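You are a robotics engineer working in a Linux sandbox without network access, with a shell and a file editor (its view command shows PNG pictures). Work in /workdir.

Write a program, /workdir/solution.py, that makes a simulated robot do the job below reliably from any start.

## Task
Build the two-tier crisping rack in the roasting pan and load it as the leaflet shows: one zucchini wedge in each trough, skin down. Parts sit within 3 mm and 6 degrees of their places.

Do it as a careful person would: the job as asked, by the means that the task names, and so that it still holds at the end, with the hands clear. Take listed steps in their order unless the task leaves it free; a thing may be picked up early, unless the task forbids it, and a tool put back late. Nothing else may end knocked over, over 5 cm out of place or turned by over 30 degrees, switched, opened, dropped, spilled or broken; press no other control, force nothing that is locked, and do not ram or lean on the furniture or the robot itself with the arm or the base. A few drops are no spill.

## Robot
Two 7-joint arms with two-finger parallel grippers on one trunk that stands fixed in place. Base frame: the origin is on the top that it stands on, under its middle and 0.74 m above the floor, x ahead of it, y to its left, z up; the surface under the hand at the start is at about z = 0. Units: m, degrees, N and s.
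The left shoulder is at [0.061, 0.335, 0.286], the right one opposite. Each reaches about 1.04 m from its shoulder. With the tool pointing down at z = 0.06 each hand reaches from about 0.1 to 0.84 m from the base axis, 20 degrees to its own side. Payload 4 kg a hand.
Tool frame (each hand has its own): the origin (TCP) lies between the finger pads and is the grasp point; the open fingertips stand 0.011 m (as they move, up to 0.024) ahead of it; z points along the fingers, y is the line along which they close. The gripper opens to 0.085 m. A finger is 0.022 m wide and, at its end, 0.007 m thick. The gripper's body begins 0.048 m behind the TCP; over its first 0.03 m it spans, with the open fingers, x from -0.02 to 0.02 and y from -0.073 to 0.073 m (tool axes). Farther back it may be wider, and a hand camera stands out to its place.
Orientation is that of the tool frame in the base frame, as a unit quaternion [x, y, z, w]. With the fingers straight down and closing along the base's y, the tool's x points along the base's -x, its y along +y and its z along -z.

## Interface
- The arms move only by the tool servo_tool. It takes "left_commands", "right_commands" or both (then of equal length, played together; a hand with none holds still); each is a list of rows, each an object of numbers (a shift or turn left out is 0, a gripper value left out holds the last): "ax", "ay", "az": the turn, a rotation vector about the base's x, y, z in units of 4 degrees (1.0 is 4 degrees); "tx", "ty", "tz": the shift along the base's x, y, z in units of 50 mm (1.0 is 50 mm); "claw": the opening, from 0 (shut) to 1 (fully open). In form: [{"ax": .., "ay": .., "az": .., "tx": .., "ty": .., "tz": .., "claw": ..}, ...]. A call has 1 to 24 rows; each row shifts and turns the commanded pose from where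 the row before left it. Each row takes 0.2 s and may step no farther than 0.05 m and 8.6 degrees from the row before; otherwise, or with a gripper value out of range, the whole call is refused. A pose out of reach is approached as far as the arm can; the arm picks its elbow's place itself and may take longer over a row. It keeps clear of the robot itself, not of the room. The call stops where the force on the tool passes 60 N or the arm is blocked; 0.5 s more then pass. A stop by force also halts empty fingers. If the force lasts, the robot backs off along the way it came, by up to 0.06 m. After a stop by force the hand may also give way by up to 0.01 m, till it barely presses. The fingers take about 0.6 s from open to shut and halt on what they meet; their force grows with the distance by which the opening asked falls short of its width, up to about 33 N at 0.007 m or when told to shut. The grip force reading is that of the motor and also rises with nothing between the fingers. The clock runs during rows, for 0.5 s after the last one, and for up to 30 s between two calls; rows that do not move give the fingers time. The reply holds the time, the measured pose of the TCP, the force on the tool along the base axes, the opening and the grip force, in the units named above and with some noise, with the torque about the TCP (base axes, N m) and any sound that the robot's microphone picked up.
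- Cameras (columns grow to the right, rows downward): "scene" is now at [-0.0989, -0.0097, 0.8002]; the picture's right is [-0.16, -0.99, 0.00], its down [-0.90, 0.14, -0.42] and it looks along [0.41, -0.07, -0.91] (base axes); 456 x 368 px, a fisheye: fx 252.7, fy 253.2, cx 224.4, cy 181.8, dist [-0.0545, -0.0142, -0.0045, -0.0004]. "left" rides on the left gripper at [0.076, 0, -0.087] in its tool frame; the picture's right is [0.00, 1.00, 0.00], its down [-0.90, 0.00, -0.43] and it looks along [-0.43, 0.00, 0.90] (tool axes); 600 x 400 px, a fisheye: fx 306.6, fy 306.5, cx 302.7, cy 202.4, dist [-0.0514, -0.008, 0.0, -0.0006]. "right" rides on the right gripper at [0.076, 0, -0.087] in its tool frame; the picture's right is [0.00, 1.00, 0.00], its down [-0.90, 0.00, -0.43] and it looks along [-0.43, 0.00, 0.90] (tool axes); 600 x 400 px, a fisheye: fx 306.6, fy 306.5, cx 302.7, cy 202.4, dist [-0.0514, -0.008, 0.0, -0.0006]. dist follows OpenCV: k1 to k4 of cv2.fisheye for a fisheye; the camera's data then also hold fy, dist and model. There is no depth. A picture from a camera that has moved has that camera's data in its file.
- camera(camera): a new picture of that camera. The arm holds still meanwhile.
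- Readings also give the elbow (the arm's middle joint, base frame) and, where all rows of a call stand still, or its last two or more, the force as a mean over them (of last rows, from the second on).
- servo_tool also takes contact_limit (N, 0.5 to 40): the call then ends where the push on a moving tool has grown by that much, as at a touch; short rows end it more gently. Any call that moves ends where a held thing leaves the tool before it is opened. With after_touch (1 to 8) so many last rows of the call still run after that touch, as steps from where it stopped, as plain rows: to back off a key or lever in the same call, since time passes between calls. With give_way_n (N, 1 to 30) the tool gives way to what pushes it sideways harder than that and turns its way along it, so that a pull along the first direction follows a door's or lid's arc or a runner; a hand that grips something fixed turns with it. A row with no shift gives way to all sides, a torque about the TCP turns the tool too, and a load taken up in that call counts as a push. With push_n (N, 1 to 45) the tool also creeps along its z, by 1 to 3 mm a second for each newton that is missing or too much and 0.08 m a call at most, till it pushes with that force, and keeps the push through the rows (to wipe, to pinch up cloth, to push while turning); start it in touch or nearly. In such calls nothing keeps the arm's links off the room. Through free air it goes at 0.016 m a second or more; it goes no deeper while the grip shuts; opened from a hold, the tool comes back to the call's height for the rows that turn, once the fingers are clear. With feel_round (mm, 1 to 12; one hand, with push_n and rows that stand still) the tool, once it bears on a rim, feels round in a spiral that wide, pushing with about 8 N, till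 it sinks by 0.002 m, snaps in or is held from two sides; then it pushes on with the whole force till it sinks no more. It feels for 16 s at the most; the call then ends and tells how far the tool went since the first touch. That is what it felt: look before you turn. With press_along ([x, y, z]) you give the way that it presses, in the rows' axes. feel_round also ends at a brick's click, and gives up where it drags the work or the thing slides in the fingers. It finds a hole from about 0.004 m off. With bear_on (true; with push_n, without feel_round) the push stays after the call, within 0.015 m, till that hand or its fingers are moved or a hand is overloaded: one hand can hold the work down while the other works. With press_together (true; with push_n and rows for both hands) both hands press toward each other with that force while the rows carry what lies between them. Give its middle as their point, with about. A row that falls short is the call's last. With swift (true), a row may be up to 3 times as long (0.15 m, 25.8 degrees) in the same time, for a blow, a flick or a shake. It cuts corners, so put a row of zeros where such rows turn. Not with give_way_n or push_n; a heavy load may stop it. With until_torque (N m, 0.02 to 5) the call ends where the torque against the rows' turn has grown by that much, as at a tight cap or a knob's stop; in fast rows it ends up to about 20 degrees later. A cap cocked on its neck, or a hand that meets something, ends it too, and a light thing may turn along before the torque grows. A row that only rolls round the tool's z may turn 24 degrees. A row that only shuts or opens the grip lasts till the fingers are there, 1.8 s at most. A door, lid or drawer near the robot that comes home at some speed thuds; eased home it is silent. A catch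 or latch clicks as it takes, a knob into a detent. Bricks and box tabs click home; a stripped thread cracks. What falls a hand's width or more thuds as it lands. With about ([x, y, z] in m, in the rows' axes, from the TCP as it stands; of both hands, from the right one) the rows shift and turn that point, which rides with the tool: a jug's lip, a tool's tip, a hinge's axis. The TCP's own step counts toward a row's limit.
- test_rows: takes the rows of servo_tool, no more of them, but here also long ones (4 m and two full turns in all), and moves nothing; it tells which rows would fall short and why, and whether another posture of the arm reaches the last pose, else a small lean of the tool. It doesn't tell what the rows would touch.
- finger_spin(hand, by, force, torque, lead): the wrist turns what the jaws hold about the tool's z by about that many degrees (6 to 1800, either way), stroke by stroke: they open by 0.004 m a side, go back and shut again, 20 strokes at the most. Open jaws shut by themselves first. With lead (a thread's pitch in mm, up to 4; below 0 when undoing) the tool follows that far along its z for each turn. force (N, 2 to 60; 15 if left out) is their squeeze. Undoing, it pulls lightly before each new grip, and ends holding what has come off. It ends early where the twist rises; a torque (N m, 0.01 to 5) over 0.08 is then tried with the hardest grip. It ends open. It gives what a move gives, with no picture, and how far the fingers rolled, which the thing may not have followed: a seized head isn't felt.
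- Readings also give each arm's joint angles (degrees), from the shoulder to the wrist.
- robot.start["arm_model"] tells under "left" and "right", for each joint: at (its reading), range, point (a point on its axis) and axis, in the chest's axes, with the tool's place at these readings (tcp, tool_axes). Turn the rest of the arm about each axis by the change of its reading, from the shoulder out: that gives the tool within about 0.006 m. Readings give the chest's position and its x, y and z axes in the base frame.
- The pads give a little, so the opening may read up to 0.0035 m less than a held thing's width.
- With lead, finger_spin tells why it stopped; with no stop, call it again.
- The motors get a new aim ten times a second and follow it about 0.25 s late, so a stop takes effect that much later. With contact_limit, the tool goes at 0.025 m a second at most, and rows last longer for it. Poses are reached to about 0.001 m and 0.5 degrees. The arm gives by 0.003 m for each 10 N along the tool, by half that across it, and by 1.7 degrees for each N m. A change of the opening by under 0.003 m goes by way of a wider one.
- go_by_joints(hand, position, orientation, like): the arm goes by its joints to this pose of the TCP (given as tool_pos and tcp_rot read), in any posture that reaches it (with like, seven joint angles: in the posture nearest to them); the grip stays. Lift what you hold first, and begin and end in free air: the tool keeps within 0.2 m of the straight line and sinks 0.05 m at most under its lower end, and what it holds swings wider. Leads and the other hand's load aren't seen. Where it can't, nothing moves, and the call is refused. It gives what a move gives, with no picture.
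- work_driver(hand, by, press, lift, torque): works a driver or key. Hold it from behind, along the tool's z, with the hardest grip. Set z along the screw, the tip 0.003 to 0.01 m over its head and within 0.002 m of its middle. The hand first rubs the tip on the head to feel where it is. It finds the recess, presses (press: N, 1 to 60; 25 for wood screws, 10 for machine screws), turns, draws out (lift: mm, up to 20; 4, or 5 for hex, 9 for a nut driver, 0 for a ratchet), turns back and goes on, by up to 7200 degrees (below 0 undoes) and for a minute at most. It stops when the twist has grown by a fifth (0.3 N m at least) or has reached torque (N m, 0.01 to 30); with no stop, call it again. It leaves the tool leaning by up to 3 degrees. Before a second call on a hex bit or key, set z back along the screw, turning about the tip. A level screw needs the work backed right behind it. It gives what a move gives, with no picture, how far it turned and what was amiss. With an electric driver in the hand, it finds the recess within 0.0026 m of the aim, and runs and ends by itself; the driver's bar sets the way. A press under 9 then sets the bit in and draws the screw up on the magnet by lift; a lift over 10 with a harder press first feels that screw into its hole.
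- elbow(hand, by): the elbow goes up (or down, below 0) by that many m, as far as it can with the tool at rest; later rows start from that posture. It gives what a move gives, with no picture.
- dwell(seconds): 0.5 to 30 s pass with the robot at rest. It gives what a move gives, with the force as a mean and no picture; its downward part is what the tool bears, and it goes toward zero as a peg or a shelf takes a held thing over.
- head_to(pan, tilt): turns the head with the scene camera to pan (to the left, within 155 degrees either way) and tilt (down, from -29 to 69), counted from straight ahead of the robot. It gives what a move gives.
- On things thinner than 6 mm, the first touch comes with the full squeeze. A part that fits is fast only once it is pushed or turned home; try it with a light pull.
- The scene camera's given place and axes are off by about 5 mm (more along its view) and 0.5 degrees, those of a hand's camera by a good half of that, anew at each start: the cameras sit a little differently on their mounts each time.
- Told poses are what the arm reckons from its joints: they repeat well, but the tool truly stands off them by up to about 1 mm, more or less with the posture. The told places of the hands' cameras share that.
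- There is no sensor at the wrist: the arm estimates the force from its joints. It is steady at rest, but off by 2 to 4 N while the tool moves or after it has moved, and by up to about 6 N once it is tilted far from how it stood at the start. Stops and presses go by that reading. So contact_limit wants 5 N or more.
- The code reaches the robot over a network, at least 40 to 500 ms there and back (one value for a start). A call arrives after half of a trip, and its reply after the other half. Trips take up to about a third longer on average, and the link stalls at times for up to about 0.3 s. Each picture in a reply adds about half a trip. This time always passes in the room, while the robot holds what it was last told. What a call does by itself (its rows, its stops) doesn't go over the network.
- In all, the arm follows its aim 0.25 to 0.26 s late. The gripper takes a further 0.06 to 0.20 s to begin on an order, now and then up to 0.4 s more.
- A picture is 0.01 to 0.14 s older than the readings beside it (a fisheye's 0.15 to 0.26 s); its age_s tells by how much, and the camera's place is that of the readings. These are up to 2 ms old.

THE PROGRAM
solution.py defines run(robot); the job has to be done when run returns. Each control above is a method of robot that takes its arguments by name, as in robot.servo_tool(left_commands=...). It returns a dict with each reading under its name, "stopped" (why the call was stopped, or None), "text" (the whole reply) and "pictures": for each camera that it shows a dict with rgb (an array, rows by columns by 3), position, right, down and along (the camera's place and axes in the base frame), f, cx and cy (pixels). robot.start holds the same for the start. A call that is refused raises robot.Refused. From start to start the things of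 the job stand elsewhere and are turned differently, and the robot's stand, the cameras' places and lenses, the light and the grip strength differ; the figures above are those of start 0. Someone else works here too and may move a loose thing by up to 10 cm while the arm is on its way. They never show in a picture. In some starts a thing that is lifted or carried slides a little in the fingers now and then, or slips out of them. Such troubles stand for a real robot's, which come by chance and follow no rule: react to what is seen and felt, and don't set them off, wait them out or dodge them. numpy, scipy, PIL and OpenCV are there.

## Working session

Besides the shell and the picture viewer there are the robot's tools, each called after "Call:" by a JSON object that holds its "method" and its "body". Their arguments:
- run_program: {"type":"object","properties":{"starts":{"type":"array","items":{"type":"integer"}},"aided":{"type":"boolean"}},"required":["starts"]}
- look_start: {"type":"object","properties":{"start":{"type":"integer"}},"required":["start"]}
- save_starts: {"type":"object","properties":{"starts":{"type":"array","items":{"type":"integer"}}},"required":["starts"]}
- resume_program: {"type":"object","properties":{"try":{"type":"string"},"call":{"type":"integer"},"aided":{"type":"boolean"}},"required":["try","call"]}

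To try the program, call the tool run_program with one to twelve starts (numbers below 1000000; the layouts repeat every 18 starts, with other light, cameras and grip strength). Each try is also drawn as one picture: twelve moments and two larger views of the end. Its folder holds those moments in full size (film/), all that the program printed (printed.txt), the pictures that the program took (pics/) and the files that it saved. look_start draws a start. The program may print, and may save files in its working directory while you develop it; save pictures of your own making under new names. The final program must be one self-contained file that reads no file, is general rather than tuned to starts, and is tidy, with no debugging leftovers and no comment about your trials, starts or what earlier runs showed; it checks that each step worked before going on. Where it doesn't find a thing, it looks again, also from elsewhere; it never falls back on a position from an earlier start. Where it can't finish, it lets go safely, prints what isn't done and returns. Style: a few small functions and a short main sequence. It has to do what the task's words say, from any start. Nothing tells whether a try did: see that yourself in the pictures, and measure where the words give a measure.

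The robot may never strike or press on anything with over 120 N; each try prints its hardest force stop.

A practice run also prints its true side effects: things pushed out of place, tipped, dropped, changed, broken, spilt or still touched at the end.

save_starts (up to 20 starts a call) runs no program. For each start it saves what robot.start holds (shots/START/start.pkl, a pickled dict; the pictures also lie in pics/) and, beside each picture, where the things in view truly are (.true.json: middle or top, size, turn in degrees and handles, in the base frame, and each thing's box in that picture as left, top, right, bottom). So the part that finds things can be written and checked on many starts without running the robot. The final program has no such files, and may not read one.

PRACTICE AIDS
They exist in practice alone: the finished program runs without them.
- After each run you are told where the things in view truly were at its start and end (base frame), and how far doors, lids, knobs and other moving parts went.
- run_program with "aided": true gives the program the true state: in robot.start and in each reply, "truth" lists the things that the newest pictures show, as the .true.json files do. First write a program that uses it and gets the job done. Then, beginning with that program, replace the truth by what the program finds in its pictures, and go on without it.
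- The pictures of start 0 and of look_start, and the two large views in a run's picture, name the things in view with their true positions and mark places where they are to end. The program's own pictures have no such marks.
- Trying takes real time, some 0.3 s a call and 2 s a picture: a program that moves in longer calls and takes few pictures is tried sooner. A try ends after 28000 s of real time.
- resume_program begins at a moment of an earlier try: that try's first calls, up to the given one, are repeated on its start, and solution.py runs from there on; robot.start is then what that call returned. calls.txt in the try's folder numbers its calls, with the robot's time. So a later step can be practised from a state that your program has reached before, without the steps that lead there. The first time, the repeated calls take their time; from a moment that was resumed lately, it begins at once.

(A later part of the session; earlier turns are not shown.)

Call:
{"method": "run_program", "body": {"starts": [75,74,76,77], "aided": true}}

```text
start 75: the program ran to its end; ended at 1459 s after 860 calls; force stops 0; side effects: none; picture: runs/058_start75/film.png
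truly, at the start (base frame, m): roasting pan middle [0.31, 0.075, 0.012], turned -90.0 degrees; trough tray middle [0.28, -0.25, 0.036], turned -90.0 degrees; zucchini wedge middle [0.267, 0.507, 0.015], turned -92.0 degrees; zucchini wedge middle [0.351, 0.358, 0.028], turned 80.0 degrees; zucchini wedge middle [0.156, 0.423, 0.015], turned -7.0 degrees; zucchini wedge middle [0.274, 0.298, 0.028], turned -96.0 degrees; trough tray middle [0.418, -0.25, 0.036], turned -90.0 degrees; zucchini wedge middle [0.492, 0.445, 0.015], turned 166.0 degrees; zucchini wedge middle [0.394, 0.532, 0.022], turned -21.0 degrees; zucchini wedge middle [0.426, 0.286, 0.028], turned 103.0 degrees; zucchini wedge middle [0.431, 0.121, 0.015], turned 153.0 degrees; rack post middle [0.098, -0.145, 0.037], turned 25.0 degrees; rack post middle [0.166, -0.305, 0.037], turned 81.0 degrees; rack post middle [0.147, -0.395, 0.009], turned 70.0 degrees; rack post middle [0.18, -0.098, 0.037], turned -77.0 degrees; leaflet middle [0.611, 0.099, 0.133], turned -89.0 degrees
truly, at the end (base frame, m): roasting pan middle [0.31, 0.075, 0.012], turned -90.0 degrees; trough tray middle [0.31, 0.075, 0.09], turned -90.0 degrees; zucchini wedge middle [0.311, 0.04, 0.088], turned -90.0 degrees; zucchini wedge middle [0.311, 0.038, 0.026], turned 90.0 degrees; zucchini wedge middle [0.311, 0.111, 0.088], turned -89.0 degrees; trough tray middle [0.31, 0.074, 0.028], turned -90.0 degrees; zucchini wedge middle [0.311, 0.163, 0.088], turned 91.0 degrees; zucchini wedge middle [0.311, -0.014, 0.026], turned -90.0 degrees; zucchini wedge middle [0.311, -0.013, 0.088], turned 90.0 degrees; rack post middle [0.359, -0.045, 0.043], turned -4.0 degrees; rack post middle [0.358, 0.195, 0.043], turned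 81.0 degrees; rack post middle [0.262, 0.195, 0.043], turned -116.0 degrees; rack post middle [0.263, -0.046, 0.043], turned -106.0 degrees; orange t-shirt middle [0.282, 0.635, 0.03], its own corners (two of the hem, then the upper outer ends) [[0.361, 0.64, 0.001], [0.289, 0.632, 0.001], [0.233, 0.734, 0.001], [0.336, 0.56, 0.001]], the middle of its top edge [0.198, 0.659, 0.005], 20% lying open; red napkin middle [0.298, -0.518, 0.02], its own corners [[0.263, -0.462, 0.001], [0.216, -0.531, 0.003], [0.271, -0.599, 0.016], [0.41, -0.434, 0.024]], 24% lying open; carrier cover middle [0.375, 0.93, 0.053], turned -90.0 degrees
Setback: the right hand did not get there: stopped in row 8 (right hand): the held thing left the tool; the commanded pose is now the measured one.
The rack is built and loaded.

start 74: the program ran to its end; ended at 985 s after 581 calls; force stops 0; side effects: none; picture: runs/058_start74/film.png
truly, at the start (base frame, m): roasting pan middle [0.276, -0.219, 0.012], turned -87.0 degrees; trough tray middle [0.28, -0.55, 0.036], turned -90.0 degrees; zucchini wedge middle [0.407, 0.083, 0.028], turned -91.0 degrees; zucchini wedge middle [0.097, -0.167, 0.015], turned 87.0 degrees; zucchini wedge middle [0.439, -0.012, 0.029], turned -88.0 degrees; zucchini wedge middle [0.127, -0.076, 0.015], turned 37.0 degrees; trough tray middle [0.418, -0.55, 0.036], turned -90.0 degrees; zucchini wedge middle [0.257, 0.016, 0.022], turned -17.0 degrees; zucchini wedge middle [0.421, -0.129, 0.015], turned 2.0 degrees; zucchini wedge middle [0.253, 0.213, 0.015], turned -98.0 degrees; zucchini wedge middle [0.475, -0.321, 0.015], turned 171.0 degrees; rack post middle [0.267, -0.712, 0.037], turned 54.0 degrees; rack post middle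 [0.123, -0.605, 0.037], turned 4.0 degrees; rack post middle [0.129, -0.644, 0.037], turned -114.0 degrees; rack post middle [0.149, -0.402, 0.037], turned 42.0 degrees; leaflet middle [0.61, -0.225, 0.133], turned -90.0 degrees
truly, at the end (base frame, m): roasting pan middle [0.276, -0.219, 0.012], turned -87.0 degrees; trough tray middle [0.275, -0.218, 0.09], turned -88.0 degrees; zucchini wedge middle [0.272, -0.131, 0.088], turned -88.0 degrees; trough tray middle [0.276, -0.219, 0.028], turned -88.0 degrees; zucchini wedge middle [0.277, -0.255, 0.088], turned -88.0 degrees; zucchini wedge middle [0.281, -0.306, 0.026], turned 92.0 degrees; zucchini wedge middle [0.274, -0.183, 0.088], turned 93.0 degrees; zucchini wedge middle [0.28, -0.306, 0.088], turned -88.0 degrees; rack post middle [0.319, -0.096, 0.043], turned -162.0 degrees; rack post middle [0.329, -0.336, 0.043], turned 36.0 degrees; rack post middle [0.223, -0.101, 0.043], turned 65.0 degrees; rack post middle [0.232, -0.34, 0.043], turned 74.0 degrees; orange t-shirt middle [0.282, 0.336, 0.032], its own corners (two of the hem, then the upper outer ends) [[0.361, 0.34, 0.001], [0.289, 0.332, 0.001], [0.233, 0.434, 0.001], [0.337, 0.259, 0.001]], the middle of its top edge [0.198, 0.359, 0.005], 20% lying open; rack board middle [0.33, -0.55, 0.013], turned -90.0 degrees; carrier cover middle [0.375, 0.63, 0.053], turned -90.0 degrees; horseradish pot middle [0.24, 0.61, 0.021], turned -90.0 degrees
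The rack is built and loaded.

start 76: the program ran to its end; ended at 1364 s after 732 calls; force stops 0; side effects: none; picture: runs/058_start76/film.png
truly, at the start (base frame, m): roasting pan middle [0.31, 0.275, 0.012], turned -90.0 degrees; trough tray middle [0.28, -0.05, 0.036], turned -90.0 degrees; zucchini wedge middle [0.237, 0.483, 0.029], turned -101.0 degrees; zucchini wedge middle [0.23, 0.721, 0.015], turned -104.0 degrees; zucchini wedge middle [0.152, 0.565, 0.023], turned -75.0 degrees; zucchini wedge middle [0.145, 0.468, 0.015], turned -4.0 degrees; trough tray middle [0.418, -0.05, 0.036], turned -90.0 degrees; zucchini wedge middle [0.452, 0.682, 0.029], turned 113.0 degrees; zucchini wedge middle [0.356, 0.738, 0.023], turned -25.0 degrees; zucchini wedge middle [0.465, 0.391, 0.015], turned -15.0 degrees; zucchini wedge middle [0.359, 0.515, 0.028], turned 75.0 degrees; rack post middle [0.404, 0.228, 0.037], turned -7.0 degrees; rack post middle [0.104, -0.023, 0.037], turned -108.0 degrees; rack post middle [0.122, 0.081, 0.037], turned -21.0 degrees; rack post middle [0.181, 0.193, 0.037], turned 169.0 degrees; rack board middle [0.33, -0.05, 0.013], turned -90.0 degrees
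truly, at the end (base frame, m): roasting pan middle [0.31, 0.275, 0.012], turned -90.0 degrees; trough tray middle [0.31, 0.275, 0.09], turned -90.0 degrees; zucchini wedge middle [0.31, 0.188, 0.088], turned -90.0 degrees; zucchini wedge middle [0.31, 0.362, 0.088], turned 90.0 degrees; zucchini wedge middle [0.31, 0.311, 0.026], turned -90.0 degrees; zucchini wedge middle [0.31, 0.239, 0.088], turned -90.0 degrees; trough tray middle [0.31, 0.275, 0.028], turned -90.0 degrees; zucchini wedge middle [0.31, 0.188, 0.026], turned 90.0 degrees; zucchini wedge middle [0.31, 0.311, 0.088], turned -90.0 degrees; zucchini wedge middle [0.31, 0.24, 0.026], turned -90.0 degrees; zucchini wedge middle [0.31, 0.363, 0.026], turned 90.0 degrees; rack post middle [0.262, 0.396, 0.043], turned 162.0 degrees; rack post middle [0.359, 0.155, 0.043], turned 9.0 degrees; rack post middle [0.262, 0.156, 0.043], turned -162.0 degrees; red napkin middle [0.298, -0.318, 0.02], its own corners [[0.263, -0.262, 0.001], [0.216, -0.331, 0.003], [0.271, -0.399, 0.016], [0.41, -0.234, 0.024]], 24% lying open; orange t-shirt middle [0.281, 0.836, 0.032], its own corners (two of the hem, then the upper outer ends) [[0.361, 0.84, 0.001], [0.288, 0.832, 0.001], [0.232, 0.934, 0.001], [0.336, 0.759, 0.001]], the middle of its top edge [0.198, 0.859, 0.005], 20% lying open
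The rack is built and loaded.

start 77: the program ran to its end; ended at 1410 s after 836 calls; force stops 0; side effects: none; picture: runs/058_start77/film.png
truly, at the start (base frame, m): roasting pan middle [0.319, -0.021, 0.012], turned -94.0 degrees; trough tray middle [0.28, -0.35, 0.036], turned -90.0 degrees; zucchini wedge middle [0.301, 0.454, 0.025], turned 12.0 degrees; zucchini wedge middle [0.477, 0.406, 0.023], turned -69.0 degrees; zucchini wedge middle [0.2, 0.42, 0.015], turned 81.0 degrees; zucchini wedge middle [0.119, 0.125, 0.015], turned -139.0 degrees; trough tray middle [0.418, -0.35, 0.036], turned -90.0 degrees; zucchini wedge middle [0.325, 0.364, 0.028], turned -85.0 degrees; zucchini wedge middle [0.386, 0.321, 0.028], turned -87.0 degrees; zucchini wedge middle [0.386, 0.272, 0.028], turned -80.0 degrees; zucchini wedge middle [0.396, 0.219, 0.028], turned -85.0 degrees; rack post middle [0.11, -0.471, 0.037], turned 38.0 degrees; rack post middle [0.432, -0.157, 0.037], turned -148.0 degrees; rack post middle [0.151, -0.118, 0.037], turned 72.0 degrees; rack post middle [0.11, -0.419, 0.037], turned -33.0 degrees; leaflet middle [0.61, -0.025, 0.133], turned -90.0 degrees
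truly, at the end (base frame, m): roasting pan middle [0.319, -0.021, 0.012], turned -94.0 degrees; trough tray middle [0.318, -0.021, 0.09], turned 86.0 degrees; zucchini wedge middle [0.321, 0.014, 0.088], turned -94.0 degrees; zucchini wedge middle [0.312, -0.108, 0.026], turned -94.0 degrees; zucchini wedge middle [0.315, -0.056, 0.088], turned 85.0 degrees; trough tray middle [0.318, -0.021, 0.028], turned -94.0 degrees; zucchini wedge middle [0.314, -0.108, 0.088], turned -94.0 degrees; zucchini wedge middle [0.326, 0.066, 0.088], turned -94.0 degrees; zucchini wedge middle [0.316, -0.056, 0.026], turned -94.0 degrees; rack post middle [0.279, 0.102, 0.043], turned -147.0 degrees; rack post middle [0.261, -0.137, 0.043], turned 177.0 degrees; rack post middle [0.357, -0.145, 0.043], turned 70.0 degrees; rack post middle [0.375, 0.095, 0.043], turned 146.0 degrees; red napkin middle [0.298, -0.618, 0.02], its own corners [[0.263, -0.562, 0.001], [0.216, -0.631, 0.003], [0.271, -0.699, 0.016], [0.41, -0.534, 0.024]], 24% lying open; carrier cover middle [0.375, 0.83, 0.053], turned -90.0 degrees; orange t-shirt middle [0.286, 0.536, 0.022], its own corners (two of the hem, then the upper outer ends) [[0.375, 0.553, 0.002], [0.308, 0.567, 0.002], [0.237, 0.642, 0.001], [0.343, 0.445, 0.001]], the middle of its top edge [0.188, 0.557, 0.007], 24% lying open
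The rack is built and loaded.
```

```bash
cd /workdir && python3 rs.py 058 2>&1 | tail -60; ls; wc -l src/*.py; cat mk.sh
```

```text
== 058_start74 L2 581   985 END | The rack is built and loaded. | worst 2.7 mm 1 deg p[-48,-120,43]:[-2,1,0] y0 t0
     345   567 SHOVE wedge left seated open 0.027 [0.279, -0.308, 0.012] [1.6, 0.0, 0.0] 0
     473   788 SHOVE wedge right loose open 0.016 [0.252, 0.017, 0.01] [0.0, 6.4, -2.9] 11
     495   826 SHOVE wedge right loose open 0.016 [0.254, 0.212, -0.0] [-0.0, 12.0, -0.2] 0
== 058_start75 L3 860  1459 END | The rack is built and loaded. | worst 2.2 mm 1 deg w[0,-87,26]:[1,-2,0] y0 t0
     198   340 TROUBLE the right hand did not get there: stopped in row 8 (right hand): the held thing left the tool; the commanded pose is 
     273   470 SHOVE tray right seated open 0.022 [0.31, 0.072, 0.003] [0.0, 2.4, 0.0] 0
     301   509 SHOVE wedge right seated open 0.027 [0.31, 0.114, 0.01] [0.6, 0.0, 0.0] 0
     371   623 SHOVE tray right seated open 0.022 [0.31, 0.077, 0.003] [-0.1, -2.5, 0.0] 0
     402   665 SHOVE tray right seated open 0.022 [0.31, 0.076, 0.003] [0.1, -1.1, 0.0] 0
     433   706 SHOVE tray right seated open 0.022 [0.31, 0.075, 0.003] [0.2, -0.7, 0.0] 0
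     625  1053 SHOVE tray right seated open 0.022 [0.312, 0.074, 0.065] [-1.5, 0.6, 0.0] 0
     740  1264 SHOVE wedge left loose open 0.016 [0.267, 0.507, -0.001] [-0.0, 19.0, -0.4] 12
     801  1378 SHOVE tray right seated open 0.022 [0.31, 0.073, 0.065] [0.1, 1.8, 0.0] 0
     829  1414 SHOVE wedge right seated open 0.027 [0.313, -0.014, 0.073] [-2.1, 0.0, 0.0] 0
== 058_start76 L4 732  1364 END | The rack is built and loaded. | worst 1.0 mm 0 deg 
     213   403 SHOVE wedge right seated open 0.027 [0.312, 0.236, 0.011] [-1.2, 0.0, 0.0] 0
     234   440 SHOVE wedge left seated open 0.027 [0.314, 0.363, 0.01] [-2.7, 0.0, 0.0] 0
     391   734 SHOVE wedge right seated open 0.027 [0.313, 0.311, 0.011] [-2.2, 0.0, 0.0] 0
     414   777 SHOVE wedge right seated open 0.027 [0.313, 0.187, 0.011] [-1.9, 0.0, 0.0] 0
     436   812 SHOVE wedge left seated open 0.027 [0.311, 0.363, 0.011] [0.1, 0.0, 0.0] 0
     590  1108 HEAP [0.283, 0.848] []
     627  1175 SHOVE wedge right seated open 0.027 [0.314, 0.187, 0.073] [-2.6, 0.0, 0.0] 0
     646  1208 SHOVE wedge left seated open 0.027 [0.313, 0.364, 0.072] [-1.5, 0.0, 0.0] 0
     676  1259 SHOVE wedge right seated open 0.027 [0.312, 0.24, 0.073] [-1.4, 0.0, 0.0] 0
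     697  1295 SHOVE wedge right seated open 0.027 [0.312, 0.312, 0.072] [-1.3, 0.0, 0.0] 0
     731  1359 HEAP [0.279, 0.841] [[0.281, 0.836, 0.032]]
== 058_start77 L5 836  1410 END | The rack is built and loaded. | worst 1.8 mm 1 deg 
     222   378 SHOVE tray left seated open 0.022 [0.32, -0.022, 0.003] [-0.4, 2.1, 0.0] 0
     251   418 SHOVE wedge left seated open 0.027 [0.312, -0.106, 0.011] [1.9, 0.0, 0.0] 0
     270   444 SHOVE wedge left seated open 0.027 [0.325, 0.069, 0.011] [0.9, 0.0, 0.0] 0
     301   487 HEAP [0.29, 0.547] []
     301   487 DRAW right cost 2.7 [0.304, 0.453, 0.009] yaw 101 lean 28 helper 16
     326   558 PUTBACK
     340   596 HEAP [0.28, 0.525] [[0.277, 0.521, 0.023]]
     350   616 HEAP [0.288, 0.535] [[0.286, 0.536, 0.022]]
     474   837 SHOVE wedge left seated open 0.027 [0.315, -0.108, 0.012] [-1.0, 0.0, 0.0] 0
     502   877 SHOVE tray left seated open 0.022 [0.32, -0.02, 0.004] [-0.5, -0.0, 0.0] 0
     533   920 SHOVE tray left seated open 0.022 [0.32, -0.019, 0.003] [0.1, -1.1, 0.0] 0
     603  1033 SHOVE tray left seated open 0.022 [0.32, -0.019, 0.065] [-0.4, -0.7, 0.0] 1
     720  1226 SHOVE wedge left loose open 0.016 [0.201, 0.423, 0.001] [0.0, 19.0, -0.9] 0
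     778  1330 SHOVE tray left seated open 0.022 [0.319, -0.021, 0.066] [-0.1, 0.9, 0.0] 1
     805  1365 SHOVE wedge left seated open 0.027 [0.311, -0.108, 0.073] [2.1, 0.0, 0.0] 0
P.npy
ba0.py
cL0.npy
cR0.npy
cal.pkl
cands.pkl
cands2.pkl
cells.pkl
col.py
dbg_head.py
dbg_tail.py
dev.py
e1.py
e10.py
e11.py
e12.py
e13.py
e14.py
e15.py
e16.py
e17.py
e18.py
e19.py
e2.py
e20.py
e21.py
e3.py
e4.py
e5.py
e6.py
e7.py
e8.py
e9.py
e_1.py
e_2.py
e_3.py
ed.py
insp.pkl
kin.py
lay.pkl
lib0.py
lib1.py
mk.sh
mot0.py
pics
pv.py
rs.py
runs
shots
solution.py
src
src_v1
src_v2
src_v3
src_v4
src_v5
src_v6
src_v7
src_v8
start0
t1.py
t10.py
t100.py
t101.py
t102.py
t103.py
t104.py
t11.py
t12.py
t13.py
t14.py
t15.py
t16.py
t17.py
t18.py
t19.py
t2.py
t20.py
t21.py
t22.py
t23.py
t24.py
t25.py
t26.py
t27.py
t28.py
t29.py
t3.py
t30.py
t31.py
t32.py
t4.py
t40.py
t41.py
t42.py
t43.py
t44.py
t45.py
t46.py
t47.py
t48.py
t49.py
t5.py
t50.py
t51.py
t52.py
t53.py
t54.py
t55.py
t56.py
t6.py
t60.py
t61.py
t62.py
t63.py
t64.py
t65.py
t66.py
t67.py
t68.py
t69.py
t7.py
t70.py
t71.py
t72.py
t73.py
t74.py
t75.py
t76.py
t77.py
t78.py
t79.py
t8.py
t80.py
t81.py
t82.py
t83.py
t84.py
t85.out
t85.py
t86.py
t87.py
t9.py
t90.py
t91.py
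t92.py
t93.py
t94.py
t95.py
t96.py
t97.py
t98.py
t99.py
v
vis0.py
viz.py
x1.py
x10.py
x11.py
x12.py
x13.py
x14.py
x15.py
x16.py
x17.py
x18.py
x19.py
x2.py
x20.py
x4.py
x5.py
x6.py
x7.py
x8.py
x9.py
xdrop.py
xrel.py
  196 src/a_geom.py
  142 src/b_view.py
  148 src/c_models.py
   66 src/d_find.py
  187 src/e_scene.py
  133 src/f_arm.py
  323 src/g_plan.py
  200 src/h_cell.py
  385 src/i_job.py
 1780 total
#!/bin/bash
cd /workdir; cat src/[a-z]_*.py > solution.py; [ "$1" = final ] || cat dbg_tail.py $1 >> solution.py; python3 -c "import ast;ast.parse(open('solution.py').read())" && wc -l solution.py
```

```bash
cd /workdir && cat src/a_geom.py src/b_view.py src/c_models.py
```

```text
"""Builds the two-tier crisping rack in the roasting pan and loads it with zucchini wedges."""
from collections import Counter, namedtuple
from contextlib import contextmanager
from copy import copy
from functools import lru_cache, partial
from itertools import islice, permutations, product

import cv2
import numpy as np
from scipy.spatial.distance import cdist
from scipy.spatial.transform import Rotation

# ---------------------------------------------------------------- poses (4 x 4, m, degrees)

X, Y, Z = np.eye(3)
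SIGNS = (-1, 1)


def turn(vector):
    return cv2.Rodrigues(np.asarray(vector, float))[0]


def rot(axis, degrees):
    return turn(axis * np.radians(degrees))


def pose(R=np.eye(3), p=(0, 0, 0)):
    T = np.eye(4)
    T[:3, :3], T[:3, 3] = R, p
    return T


def shift(x=0, y=0, z=0):
    return pose(p=(x, y, z))


def upright(p, yaw):
    return pose(rot(Z, yaw), p)


def apply(T, points):
    return np.asarray(points, float) @ T[:3, :3].T + T[:3, 3]


def inv(T):
    return np.linalg.inv(T)


def yaw_of(T):
    return np.degrees(np.arctan2(T[1, 0], T[0, 0]))


def tilt_of(T):
    """The angle between a frame's z axis and the vertical line."""
    return np.degrees(np.arccos(min(abs(T[2, 2]), 1)))


def rotation_between(A, B):
    return np.degrees(Rotation.from_matrix(B[:3, :3] @ A[:3, :3].T).as_rotvec())


def angle_between(A, B):
    return np.degrees(np.arccos(np.clip(((A[:3, :3] * B[:3, :3]).sum() - 1) / 2, -1, 1)))


def between(A, B, share):
    return pose(turn(np.radians(rotation_between(A, B)) * share) @ A[:3, :3], A[:3, 3] + (B - A)[:3, 3] * share)


def at_height(T, z):
    return shift(z=z - T[2, 3]) @ T


def levelled(T):
    """The pose rolled about its x axis till its y axis is level."""
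    across = unit(np.cross(Z, T[:3, 0]))
    return pose(np.c_[T[:3, 0], across, np.cross(T[:3, 0], across)], T[:3, 3])


def apart(A, B):
    return np.linalg.norm(A[:2, 3] - B[:2, 3])


def unit(v):
    return v / (np.linalg.norm(v, axis=-1, keepdims=True) + 1e-12)


def chain(a, b, radius, count):
    """Balls (x, y, z, radius) in a row from a to b."""
    return np.c_[np.linspace(a, b, count), np.full(count, radius)]


def moved(T, balls):
    return np.c_[apply(T, balls[:, :3]), balls[:, 3]]


def lowest(balls):
    return (balls[:, 2] - balls[:, 3]).min()


def clearance(balls, others, rise=0.0):
    """The least gap between two sets of balls while the first is raised by up to rise."""
    others = others[((others[:, :2] > balls[:, :2].min(0) - 0.12) & (others[:, :2] < balls[:, :2].max(0) + 0.12)).all(1)]
    above = np.maximum(abs(balls[:, 2, None] + rise / 2 - others[:, 2]) - rise / 2, 0)
    gaps = np.sqrt(cdist(balls[:, :2], others[:, :2], "sqeuclidean") + above ** 2) - balls[:, 3, None] - others[:, 3]
    return gaps.min(initial=0.1)


# ---------------------------------------------------------------- the robot's body

SIDE = {"left": 1, "right": -1}
UPPER_ARM, FOREARM, WRIST_TO_TCP = 0.4208, 0.3143, 0.3095
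FULL_OPENING = 0.085
HAND_CAMERA = np.array([0.076, 0, -0.087])
MAST = np.r_[chain((0, 0, 0), (0, 0, 0.11), 0.047, 6), chain((0, 0, 0.14), (-0.1, 0, 0.8), 0.04, 20)]


def shoulder(hand):
    return np.array([0.06, 0.33 * SIDE[hand], 0.286])


def arm_base(hand):
    return np.r_[chain(shoulder(hand) * [1, 1, 0], shoulder(hand), 0.05, 12), [(*shoulder(hand), 0.07)]]


def solve_arm(hand, tool):
    """Swing, lift, bend and three wrist angles of the elbow-up posture."""
    d = tool[:3, 3] - WRIST_TO_TCP * tool[:3, 2] - shoulder(hand)
    bend = np.arccos(np.clip((d @ d - UPPER_ARM ** 2 - FOREARM ** 2) / (2 * UPPER_ARM * FOREARM), -1, 1))
    lift = np.arctan2(np.hypot(*d[:2]), d[2]) - np.arctan2(FOREARM * np.sin(bend), UPPER_ARM + FOREARM * np.cos(bend))
    swing = np.arctan2(d[1], d[0])
    M = (turn(Z * swing) @ turn(Y * (lift + bend))).T @ tool[:3, :3] * [-1, -1, 1]
    wrist = np.arctan2(M[1, 2], M[0, 2]), np.arccos(np.clip(M[2, 2], -1, 1)), np.arctan2(M[2, 1], -M[2, 0])
    return np.degrees([swing, lift, bend, *wrist])


def arm_at(hand, q):
    """The tool's pose and balls along both links for these angles."""
    upper = rot(Z, q[0]) @ rot(Y, q[1])
    fore = upper @ rot(Y, q[2])
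    R = fore @ rot(Z, q[3]) @ rot(Y, q[4]) @ rot(Z, q[5] + 180)
    elbow = shoulder(hand) + UPPER_ARM * upper[:, 2]
    wrist = elbow + FOREARM * fore[:, 2]
    links = np.r_[chain(shoulder(hand), elbow, 0.058, 9)[1:], chain(elbow, wrist, 0.05, 8)]
    return pose(R, wrist + WRIST_TO_TCP * R[:, 2]), links


def joint_margin(q):
    return np.minimum(q - (-120, -45, 14, -110, 12, -162), (120, 105, 143, 110, 112, 162) - q).min()


def pointing_down(p, yaw, lean=0):
    """A tool pose; at yaw 0 the camera is on the far side, and a lean above 0 lowers it."""
    return pose(rot(Z, yaw) @ rot(Y, lean) @ np.diag([1.0, -1, -1]), p)


def fingertip(opening):
    """How far the fingertips stand ahead of the TCP."""
    return np.sqrt(0.0575 ** 2 - (opening / 2 - 0.0057) ** 2) - 0.033


@lru_cache
def finger_balls(opening):
    y, z = opening / 2, fingertip(opening)
    return np.vstack([chain((-0.0075, s * (y + 0.0035), z - 0.0035), (0.0075, s * (y + 0.0035), z - 0.0035), 0.0035, 4)
                      for s in SIGNS] +
                     [chain((x, s * (y + 0.0065), z - 0.0125), (x, s * (y + 0.0065), z - 0.035), 0.0068, 4)
                      for s in SIGNS for x in (-0.0055, 0.0055)])


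@lru_cache
def hand_balls(opening):
    """The linkage, the gripper's body, the camera and the wrist, in the tool frame."""
    y, z = opening / 2, fingertip(opening)
    balls = [chain((0, 0, -0.085), (0, 0, -0.28), 0.044, 8), chain((-0.04, 0, -0.085), (-0.04, 0, -0.11), 0.02, 2),
             chain((0.04, 0, -0.112), (0.08, 0, -0.098), 0.02, 3), chain((0.055, -0.035, -0.16), (0.055, 0.035, -0.16), 0.022, 4)]
    for s, x in product(SIGNS, (-0.009, 0.009)):
        balls += [chain((x, s * (y + 0.025), z - 0.051), (x, s * 0.062, z - 0.095), 0.008, 6),
                  chain((x * 1.3, s * (y + 0.008), z - 0.044), (x * 1.3, s * 0.0132, -0.077), 0.008, 6)]
    return np.vstack(balls)


def body_balls(hand, tool, opening=FULL_OPENING):
    return np.r_[moved(tool, hand_balls(opening)), arm_at(hand, solve_arm(hand, tool))[1]]


def overhead(hand, T, z):
    """The pose at this height, moved aside as far as the arm's reach, the mast and the other arm's column need."""
    column = np.r_[MAST - (0, 0, 0, 0.01), chain(shoulder(hand) * [1, -1, 0], shoulder(hand) * [1, -1, 2.5], 0.06, 24)]
    for x in np.arange(0, 0.15, 0.01):
        raised = shift(x) @ at_height(T, z)
        d = apply(raised, -WRIST_TO_TCP * Z) - shoulder(hand)
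        raised = shift(*unit(d[:2]) * min(np.sqrt(0.725 ** 2 - d[2] ** 2) - np.hypot(*d[:2]), 0)) @ raised
        if clearance(body_balls(hand, raised), column) > 0.02:
            break
    return raised
# ---------------------------------------------------------------- pictures and model fitting

CLOTH_RED, WEDGE_GREEN, MAT_BLUE, SKIN_GREY, POST_METAL = 16, 20, 10, 60, 50


def camera_pose(picture):
    axes = np.array([picture[k] for k in ("right", "down", "along")]).T
    return pose(Rotation.from_matrix(axes).as_matrix(), picture["position"])


class View:
    """One fisheye picture with its camera's pose, its colour channels and a mask of the usable pixels."""

    def __init__(self, picture, camera, gain=1.0):
        self.camera = camera
        self.focal, self.centre = np.array([picture["f"], picture["fy"]]), np.array([picture["cx"], picture["cy"]])
        self.lens = np.r_[np.array(picture["dist"])[::-1], 1]
        self.colour = cv2.GaussianBlur(np.float32(picture["rgb"] * gain), (0, 0), 0.7)
        r, g, b = cv2.split(self.colour)
        self.grey = (r + g + b) / 3
        self.green = 2 * g - r - b
        self.red = 100 * (r - g) / (r + g + 10)
        self.cold = b - r
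        self.blue = 100 * (b - r) / (b + r + 10)
        self.tint = np.minimum(abs(self.blue), 25)
        self.metal = cv2.morphologyEx(np.clip(self.grey - 2.5 * np.ptp([r, g, b], axis=0), 0, 90), cv2.MORPH_OPEN,
                                      cv2.getStructuringElement(cv2.MORPH_ELLIPSE, (5, 5)))
        height, width = g.shape
        self.clear = np.zeros(g.shape, np.float32)
        cv2.circle(self.clear, (width // 2, height // 2), int(0.49 * width), 1, -1)
        self.clear[:3] = self.clear[-3:] = 0

    def hide(self, balls):
        local = apply(inv(self.camera), balls[:, :3])
        distance = np.linalg.norm(local, axis=1)
        ahead = (local[:, 2] > 0.2 * distance) & (distance > 2 * balls[:, 3])
        for (u, v), radius in zip(self.project(balls[ahead, :3]), self.focal[0] * (balls[:, 3] / distance)[ahead]):
            cv2.circle(self.clear, (int(u), int(v)), int(radius) + 5, 0, -1)

    def without(self, things):
        """The same view with these things masked."""
        view = copy(self)
        view.clear = self.clear.copy()
        for thing in things:
            balls = thing.balls()
            outline = self.project(balls[:, None, :3] + balls[:, None, 3:] * np.r_[np.eye(3), -np.eye(3)])
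            cv2.fillConvexPoly(view.clear, cv2.convexHull(np.int32(outline.reshape(-1, 2))), 0)
        return view

    def without_cloth(self):
        view = copy(self)
        view.clear = self.clear * (cv2.erode(self.red, np.ones((7, 7), np.uint8)) < CLOTH_RED)
        return view

    def project(self, points):
        local = (points - self.camera[:3, 3]) @ self.camera[:3, :3]
        off = np.hypot(local[..., 0], local[..., 1]) + 1e-12
        angle = np.minimum(np.arctan2(off, local[..., 2]), 1.4)
        return local[..., :2] * (angle * np.polyval(self.lens, angle ** 2) / off)[..., None] * self.focal + self.centre


def sample(image, uv):
    return cv2.remap(image, uv.astype(np.float32), None, cv2.INTER_LINEAR)


def coverage(views, points, channel, least):
    """For each point, the share of the views that show this much of a colour there."""
    pixels = [view.project(points)[None] for view in views]
    seen = np.vstack([sample(view.clear, uv) > 0.99 for view, uv in zip(views, pixels)])
    shown = np.vstack([sample(getattr(view, channel), uv) > least for view, uv in zip(views, pixels)])
    return (seen & shown).sum(0) / np.maximum(seen.sum(0), 1)


def line(a, b, outward, count):
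    """Edge points as rows of place, tangent and outward direction."""
    a, b = np.array(a, float), np.array(b, float)
    places = a + np.outer((np.arange(count) + 0.5) / count, b - a)
    return np.c_[places, np.tile(np.r_[unit(b - a), outward], (count, 1))]


def ring(centre, radius, count, start=0, end=360):
    a = np.radians(start + (end - start) * (np.arange(count) + 0.5) / count)
    outward = np.c_[np.cos(a), np.sin(a), 0 * a]
    return np.c_[centre + radius * outward, np.cross(Z, outward), outward]


def find_edges(view, model, T, reach):
    """Looks across each model edge, reach pixels either way, for the picture's edge."""
    edges = model.edges(apply(inv(T), view.camera[:3, 3]))
    uv = view.project(apply(T, edges[:, :3]))
    seen = sample(view.clear, uv[None])[0] > 0.99
    if seen.sum() < 4:
        return None
    edges, uv = edges[seen], uv[seen]
    along, outward = (view.project(apply(T, edges[:, :3] + 1e-4 * edges[:, k:k + 3])) - uv for k in (3, 6))
    along = unit(along)
    normal = along[:, ::-1] * [1, -1]
    normal *= np.where((normal * outward).sum(1) < 0, -1, 1)[:, None]
    steps = np.arange(-reach - 1, reach + 1.1, 0.5)
    grid = uv[:, None] + steps[:, None] * normal[:, None]
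    profile = sum(sample(getattr(view, model.channel), grid + k * along[:, None]) for k in (-1.2, 0, 1.2)) / 3
    slope = profile[:, 2:] - profile[:, :-2]
    strength = np.linalg.norm(slope, axis=2) if slope.ndim == 3 else model.sign * slope
    before, here, after = strength[:, :-2], strength[:, 1:-1], strength[:, 2:]
    merit = np.sqrt(np.maximum(here, 0)) * (here >= before) * (here > after) * np.exp(-0.5 * (steps[2:-2] / reach) ** 2)
    best = np.arange(len(uv)), merit.argmax(1)
    offset = steps[2:-2][best[1]] + 0.25 * (before - after)[best] / np.minimum((before - 2 * here + after)[best], -1e-6)
    weight = np.clip(here[best] / model.contrast - 0.5, 0, 1) * (merit[best] > 0)
    return edges[:, :3], normal, np.where(weight > 0, offset, 0), weight


def nudge(step):
    return pose(turn(step[3:]), step[:3])


def fit(views, model, T, freedom, reaches=(12, 8, 5, 3, 2, 2)):
    """Refines a pose by the edges in these views; returns it with the share of edges that agree.

    freedom: how far the first guess may be off, along (m) and about (degrees) the model's own axes."""
    scale = np.r_[freedom[:3], np.radians(freedom[3:])]
    total, share = np.zeros(6), 0.0
    for reach in reaches:
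        rows = []
        for view in views:
            found = find_edges(view, model, T, reach)
            if found is not None:
                points, normal, offset, weight = found
                across = [(view.project(apply(T @ nudge(step), points)) * normal).sum(1) for step in 1e-5 * np.eye(7, 6)]
                rows.append(np.c_[(np.array(across[:6]) - across[6]).T * scale / 1e-5, offset, weight])
        if sum(map(len, rows)) < 12:
            return T, 0.0
        J, offset, weight = np.split(np.vstack(rows), (6, 7), axis=1)
        step = np.zeros((6, 1))
        for width in (1, 0.5, 0.3, 0.25):
            w = 0.5 * weight / (1 + ((offset - J @ step) / (width * reach)) ** 2) ** 2
            step = np.linalg.solve(J.T @ (w * J) + np.eye(6), J.T @ (w * offset) - total[:, None])
        total += step[:, 0]
        T = T @ nudge(step[:, 0] * scale)
        share = float(np.mean(weight * (abs(offset - J @ step) < 1)))
    return T, share


# ---------------------------------------------------------------- the things, each in its own frame

Model = namedtuple("Model", "edges channel sign contrast blur name freedom balls", defaults=[0.001, None, None, None])

PAN_FLOOR, PLATTER_FLOOR, PLATTER_RIM = 0.004, 0.0055, 0.015
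TRAY_HEIGHT = 0.016
HANDLE_TOP = 0.048
SOCKETS = [(x, y) for x in (-0.048, 0.048) for y in (-0.12, 0.12)]
TROUGHS = (-0.036, 0.036, -0.087, 0.087)
TROUGH_FLOOR, TROUGH_DEPTH = 0.0075, 0.0055
POST_BODY, POST_LENGTH, POST_RADIUS = 0.046, 0.074, 0.0095
POST_SECTIONS = (POST_RADIUS, -0.02, 0.02, 12), (0.0055, 0.025, 0.033, 3), (0.0055, -0.033, -0.025, 3)
WEDGE_LENGTH, WEDGE_RADIUS, WEDGE_HALF_ANGLE = 0.0995, 0.029, 32.2
ON_SIDE = shift(y=-WEDGE_RADIUS / 2) @ pose(rot(X, 90 + WEDGE_HALF_ANGLE)) @ shift(z=-WEDGE_RADIUS)  # the ridge points to -y
LEAFLET_TOP = np.array([0.125, 0, 0.265])


def pad_edges(eye):
    """The outline of the open finger pads, in the tool's axes and counted from the hand camera."""
    edges = []
    for s in SIGNS:
        edges += [line((-0.0109, s * 0.0427, -0.018), (-0.0109, s * 0.0427, 0.007), -s * Y, 16),
                  line((-0.007, s * 0.0427, 0.0112), (0.007, s * 0.0427, 0.0112), -s * Y, 10),
                  line((0.0087, s * 0.0437, 0.0112), (0.0087, s * 0.0482, 0.0112), Z, 6),
                  line((0.0109, s * 0.0492, 0.003), (0.0109, s * 0.0492, 0.007), s * Y, 4)]
    return np.vstack(edges) - np.r_[HAND_CAMERA, np.zeros(6)]


def pan_edges(eye):
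    """The rim's outline where it hides the wall; the origin is under the pan's middle, y runs along it."""
    edges = []
    for s in SIGNS:
        edges += [line((s * 0.0762, -0.13, 0.023), (s * 0.0762, 0.13, 0.023), s * X, 30),
                  line((-0.036, s * 0.1576, 0.023), (0.036, s * 0.1576, 0.023), s * Y, 14)]
        edges += [line((k * 0.046, s * 0.1433, 0.023), (k * 0.064, s * 0.1433, 0.023), s * Y, 4) for k in SIGNS]
    edges = np.vstack(edges)
    slant = ((eye - edges[:, :3]) * edges[:, 6:]).sum(1) / eye[2]
    return edges[(slant > -1) & (slant < 0.15)]


def tray_edges(eye):
    """The bright tops of sockets and rails; the origin is under the tray's middle, y runs along it."""
    edges = [ring((x, y, TRAY_HEIGHT), radius, 16) for x, y in SOCKETS for radius in (-0.008, 0.011)]
    for s, (x, outward) in product(SIGNS, ((0.057, -X), (0.063, X))):
        edges.append(line((s * x, -0.105, TRAY_HEIGHT), (s * x, 0.105, TRAY_HEIGHT), s * outward, 16))
    return np.vstack(edges)


def handle_edges(eye):
    """The outline of a tray's red handle, in the tray's frame."""
    edges = []
    for s in SIGNS:
        z = HANDLE_TOP if s * eye[1] < 0.006 else 0.014
        edges.append(line((-0.02, s * 0.006, z), (0.02, s * 0.006, z), s * Y, 12))
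        x, z = (0.026, 0.0445) if s * eye[0] < 0.04 else (0.031, 0.014)
        edges.append(line((s * x, -0.005, z), (s * x, 0.005, z), s * X, 6))
    return np.vstack(edges)


def post_edges(eye):
    """What shows of a post's outline and shoulders; the origin is its middle, z runs along it."""
    facing, bearing = np.sign(eye[2]) or 1, np.degrees(np.arctan2(eye[1], eye[0]))
    shoulder, tip = facing * Z * POST_BODY / 2, facing * Z * POST_LENGTH / 2
    edges = [ring(shoulder, POST_RADIUS, 24), ring(tip, 0.0035, 8), ring(-shoulder, POST_RADIUS, 6, bearing - 70, bearing + 70)]
    for s, (radius, start, end, count) in product(SIGNS, POST_SECTIONS):
        if np.hypot(*eye[:2]) > 0.2 * abs(eye[2]):
            side = rot(Z, bearing + s * np.degrees(np.arccos(radius / np.hypot(*eye[:2])))) @ X
            edges.append(line(radius * side + start * Z, radius * side + end * Z, side, count))
    edges = np.vstack(edges)
    rays = edges[:, None, :3] + unit(eye - edges[:, :3])[:, None] * np.arange(0.001, 0.07, 0.002)[:, None]
    radius = np.select([abs(rays[..., 2]) < POST_BODY / 2, abs(rays[..., 2]) < POST_LENGTH / 2], [POST_RADIUS, 0.0055])
    return edges[(np.hypot(rays[..., 0], rays[..., 1]) > radius - 0.0003).all(1)]


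def shine_edges(eye):
    """The grey stripe in which a lying post mirrors the ceiling; the post's x axis points down."""
    edges = [line((-0.002, -0.003, k * POST_LENGTH / 2), (-0.002, 0.003, k * POST_LENGTH / 2), k * Z, 4) for k in SIGNS]
    for s, (radius, start, end, count) in product(SIGNS, POST_SECTIONS):
        side = rot(Z, -np.degrees(np.arctan2(eye[1], -eye[0])) / 2 - s * 43) @ -X
        edges.append(line(radius * side + start * Z, radius * side + end * Z, s * Y, count))
    return np.vstack(edges)


def wedge_edges(eye, half_angle=WEDGE_HALF_ANGLE, skin=False):
    """A wedge's outline and, with skin, that of its skin; the origin is in the middle of the skin, x runs along it."""
    a = np.radians(np.linspace(-half_angle, half_angle, 5))
    corners = np.r_[WEDGE_RADIUS * np.c_[0 * a, np.sin(a), 1 - np.cos(a)], [WEDGE_RADIUS * Z]]
    following, half = np.roll(corners, -1, axis=0), X * WEDGE_LENGTH / 2
    normals = unit(np.cross(following - corners, X))
    facing = ((eye - corners) * normals).sum(1) > 0
    bleed = 0.0009 * np.clip(eye[0] / half[0], -1, 1) * X  # the colour reaches farther at the end that faces the camera
    edges = []
    for k, (corner, after) in enumerate(zip(corners, following)):
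        if facing[k] != facing[k - 1]:
            edges.append(line(corner - half, corner + half, unit(normals[k] + normals[k - 1]), 24))
        elif skin and facing[k] and k in (0, 4):
            edges.append(line(corner - half, corner + half, unit(corners[2] - corner), 24))
        for s in SIGNS:
            if facing[k] != (s * eye[0] > half[0]):
                edges.append(line(corner + s * half + bleed, after + s * half + bleed, unit(normals[k] + s * X), 2 if k < 4 else 6))
    return np.vstack(edges)


def platter_edges(eye):
    """The outline of the platter that the wedges are served on; its ribs run along y."""
    return np.vstack([line((s * 0.128, -0.1, 0.014), (s * 0.128, 0.1, 0.014), s * X, 30) for s in SIGNS] +
                     [line((-0.112, s * 0.116, 0.014), (0.112, s * 0.116, 0.014), s * Y, 30) for s in SIGNS])


def leaflet_edges(eye):
    """The foot of the standing leaflet; the origin is its middle, and the leaflet leans toward x."""
    return np.vstack([line(-0.205 * Y, 0.205 * Y, -unit(LEAFLET_TOP), 40)] +
                     [line(s * 0.21 * Y, s * 0.21 * Y + LEAFLET_TOP / 3, s * Y, 10) for s in SIGNS])


def frame_balls(x, y, top, radius):
    """Balls round a rectangle's edge, inside these half sizes."""
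    corners = np.array([(1, 1), (-1, 1), (-1, -1), (1, -1), (1, 1)]) * (x - radius, y - radius)
    return np.vstack([chain((*a, top - radius), (*b, top - radius), radius, int(np.hypot(*(b - a)) / radius / 1.4))
                      for a, b in zip(corners, corners[1:])])


PADS = Model(pad_edges, "grey", 1, 3)
HANDLE = Model(handle_edges, "red", -1, 3, 0.0015)
CAP = Model(lambda eye: ring(Z * POST_BODY / 2, POST_RADIUS, 24), "tint", 1, 2, 0.0015)
SOCKET = Model(lambda eye: ring(-Z * POST_BODY / 2, -0.008, 24), "grey", -1, 3)
SHINE = Model(shine_edges, "metal", -1, 6, 0.0015, freedom=(0.001, 0.003, 0.004, 4, 6, 0.01))
PAN = Model(pan_edges, "cold", 1, 2, 0.003, "roasting pan", (0.004, 0.004, 0, 0, 0, 2),
            np.vstack([frame_balls(0.0755, 0.144, 0.024, 0.004)] +
                      [chain((-0.036, s * 0.152, 0.018), (0.036, s * 0.152, 0.018), 0.006, 9) for s in SIGNS]))
TRAY = Model(tray_edges, "grey", -1, 3, 0.001, "tray", (0.003, 0.003, 0.002, 0.5, 0.5, 2),
             np.r_[frame_balls(0.064, 0.131, TRAY_HEIGHT, 0.004), chain((-0.023, 0, 0.042), (0.023, 0, 0.042), 0.006, 7)])
POST = Model(post_edges, "colour", 0, 3, 0.001, "post", (0.003, 0.003, 0.002, 2, 2, 0.01),
             np.r_[chain(-0.016 * Z, 0.016 * Z, POST_RADIUS, 5), chain(-0.0315 * Z, 0.0315 * Z, 0.0055, 2)])
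HELD_POST = POST._replace(edges=lambda eye: np.r_[post_edges(eye), ring(np.sign(eye[2]) * Z * POST_LENGTH / 2, 0.0035, 16)],
                          contrast=6)
WEDGE = Model(wedge_edges, "green", -1, 5, 0.0025, "wedge", (0.005, 0.004, 0.005, 6, 8, 5),
              np.vstack([chain((-0.04, 0, 0.01), (0.04, 0, 0.01), 0.01, 9)] +
                        [chain((-0.047, y, z), (0.047, y, z), 0.003, 16) for y, z in ((-0.012, 0.005), (0.012, 0.005), (0, 0.025))]))
FALLEN = Model(partial(wedge_edges, skin=True), "cold", 1, 2.5, 0.0025, "fallen wedge", (0.005, 0.003, 0.003, 0.7, 3, 3), WEDGE.balls)
FALLEN_OUTLINE = WEDGE._replace(channel="blue", sign=1, contrast=1.5)
HELD_WEDGE = WEDGE._replace(edges=partial(wedge_edges, half_angle=31.3))  # between the fingers it looks narrower
PLATTER = Model(platter_edges, "tint", 1, 2, 0.003, "platter", (0.004, 0.004, 0, 0, 0, 2),
                np.vstack([frame_balls(0.128, 0.116, PLATTER_RIM, 0.003)] +
                          [chain((x, -0.11, 0.0105), (x, 0.11, 0.0105), 0.0028, 56) for x in (-0.09, -0.03, 0.03, 0.09)]))
LEAFLET = Model(leaflet_edges, "tint", 1, 2, 0.003, "leaflet", (0.005, 0.02, 0, 0, 0, 2),
                np.vstack([chain((0.012, y, 0), LEAFLET_TOP + (0.012, y, -0.006), 0.012, 18) for y in np.linspace(-0.2, 0.2, 22)]))
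CLOTH = Model(None, "red", -1, 3, name="cloth", balls=np.zeros((0, 4)))
```

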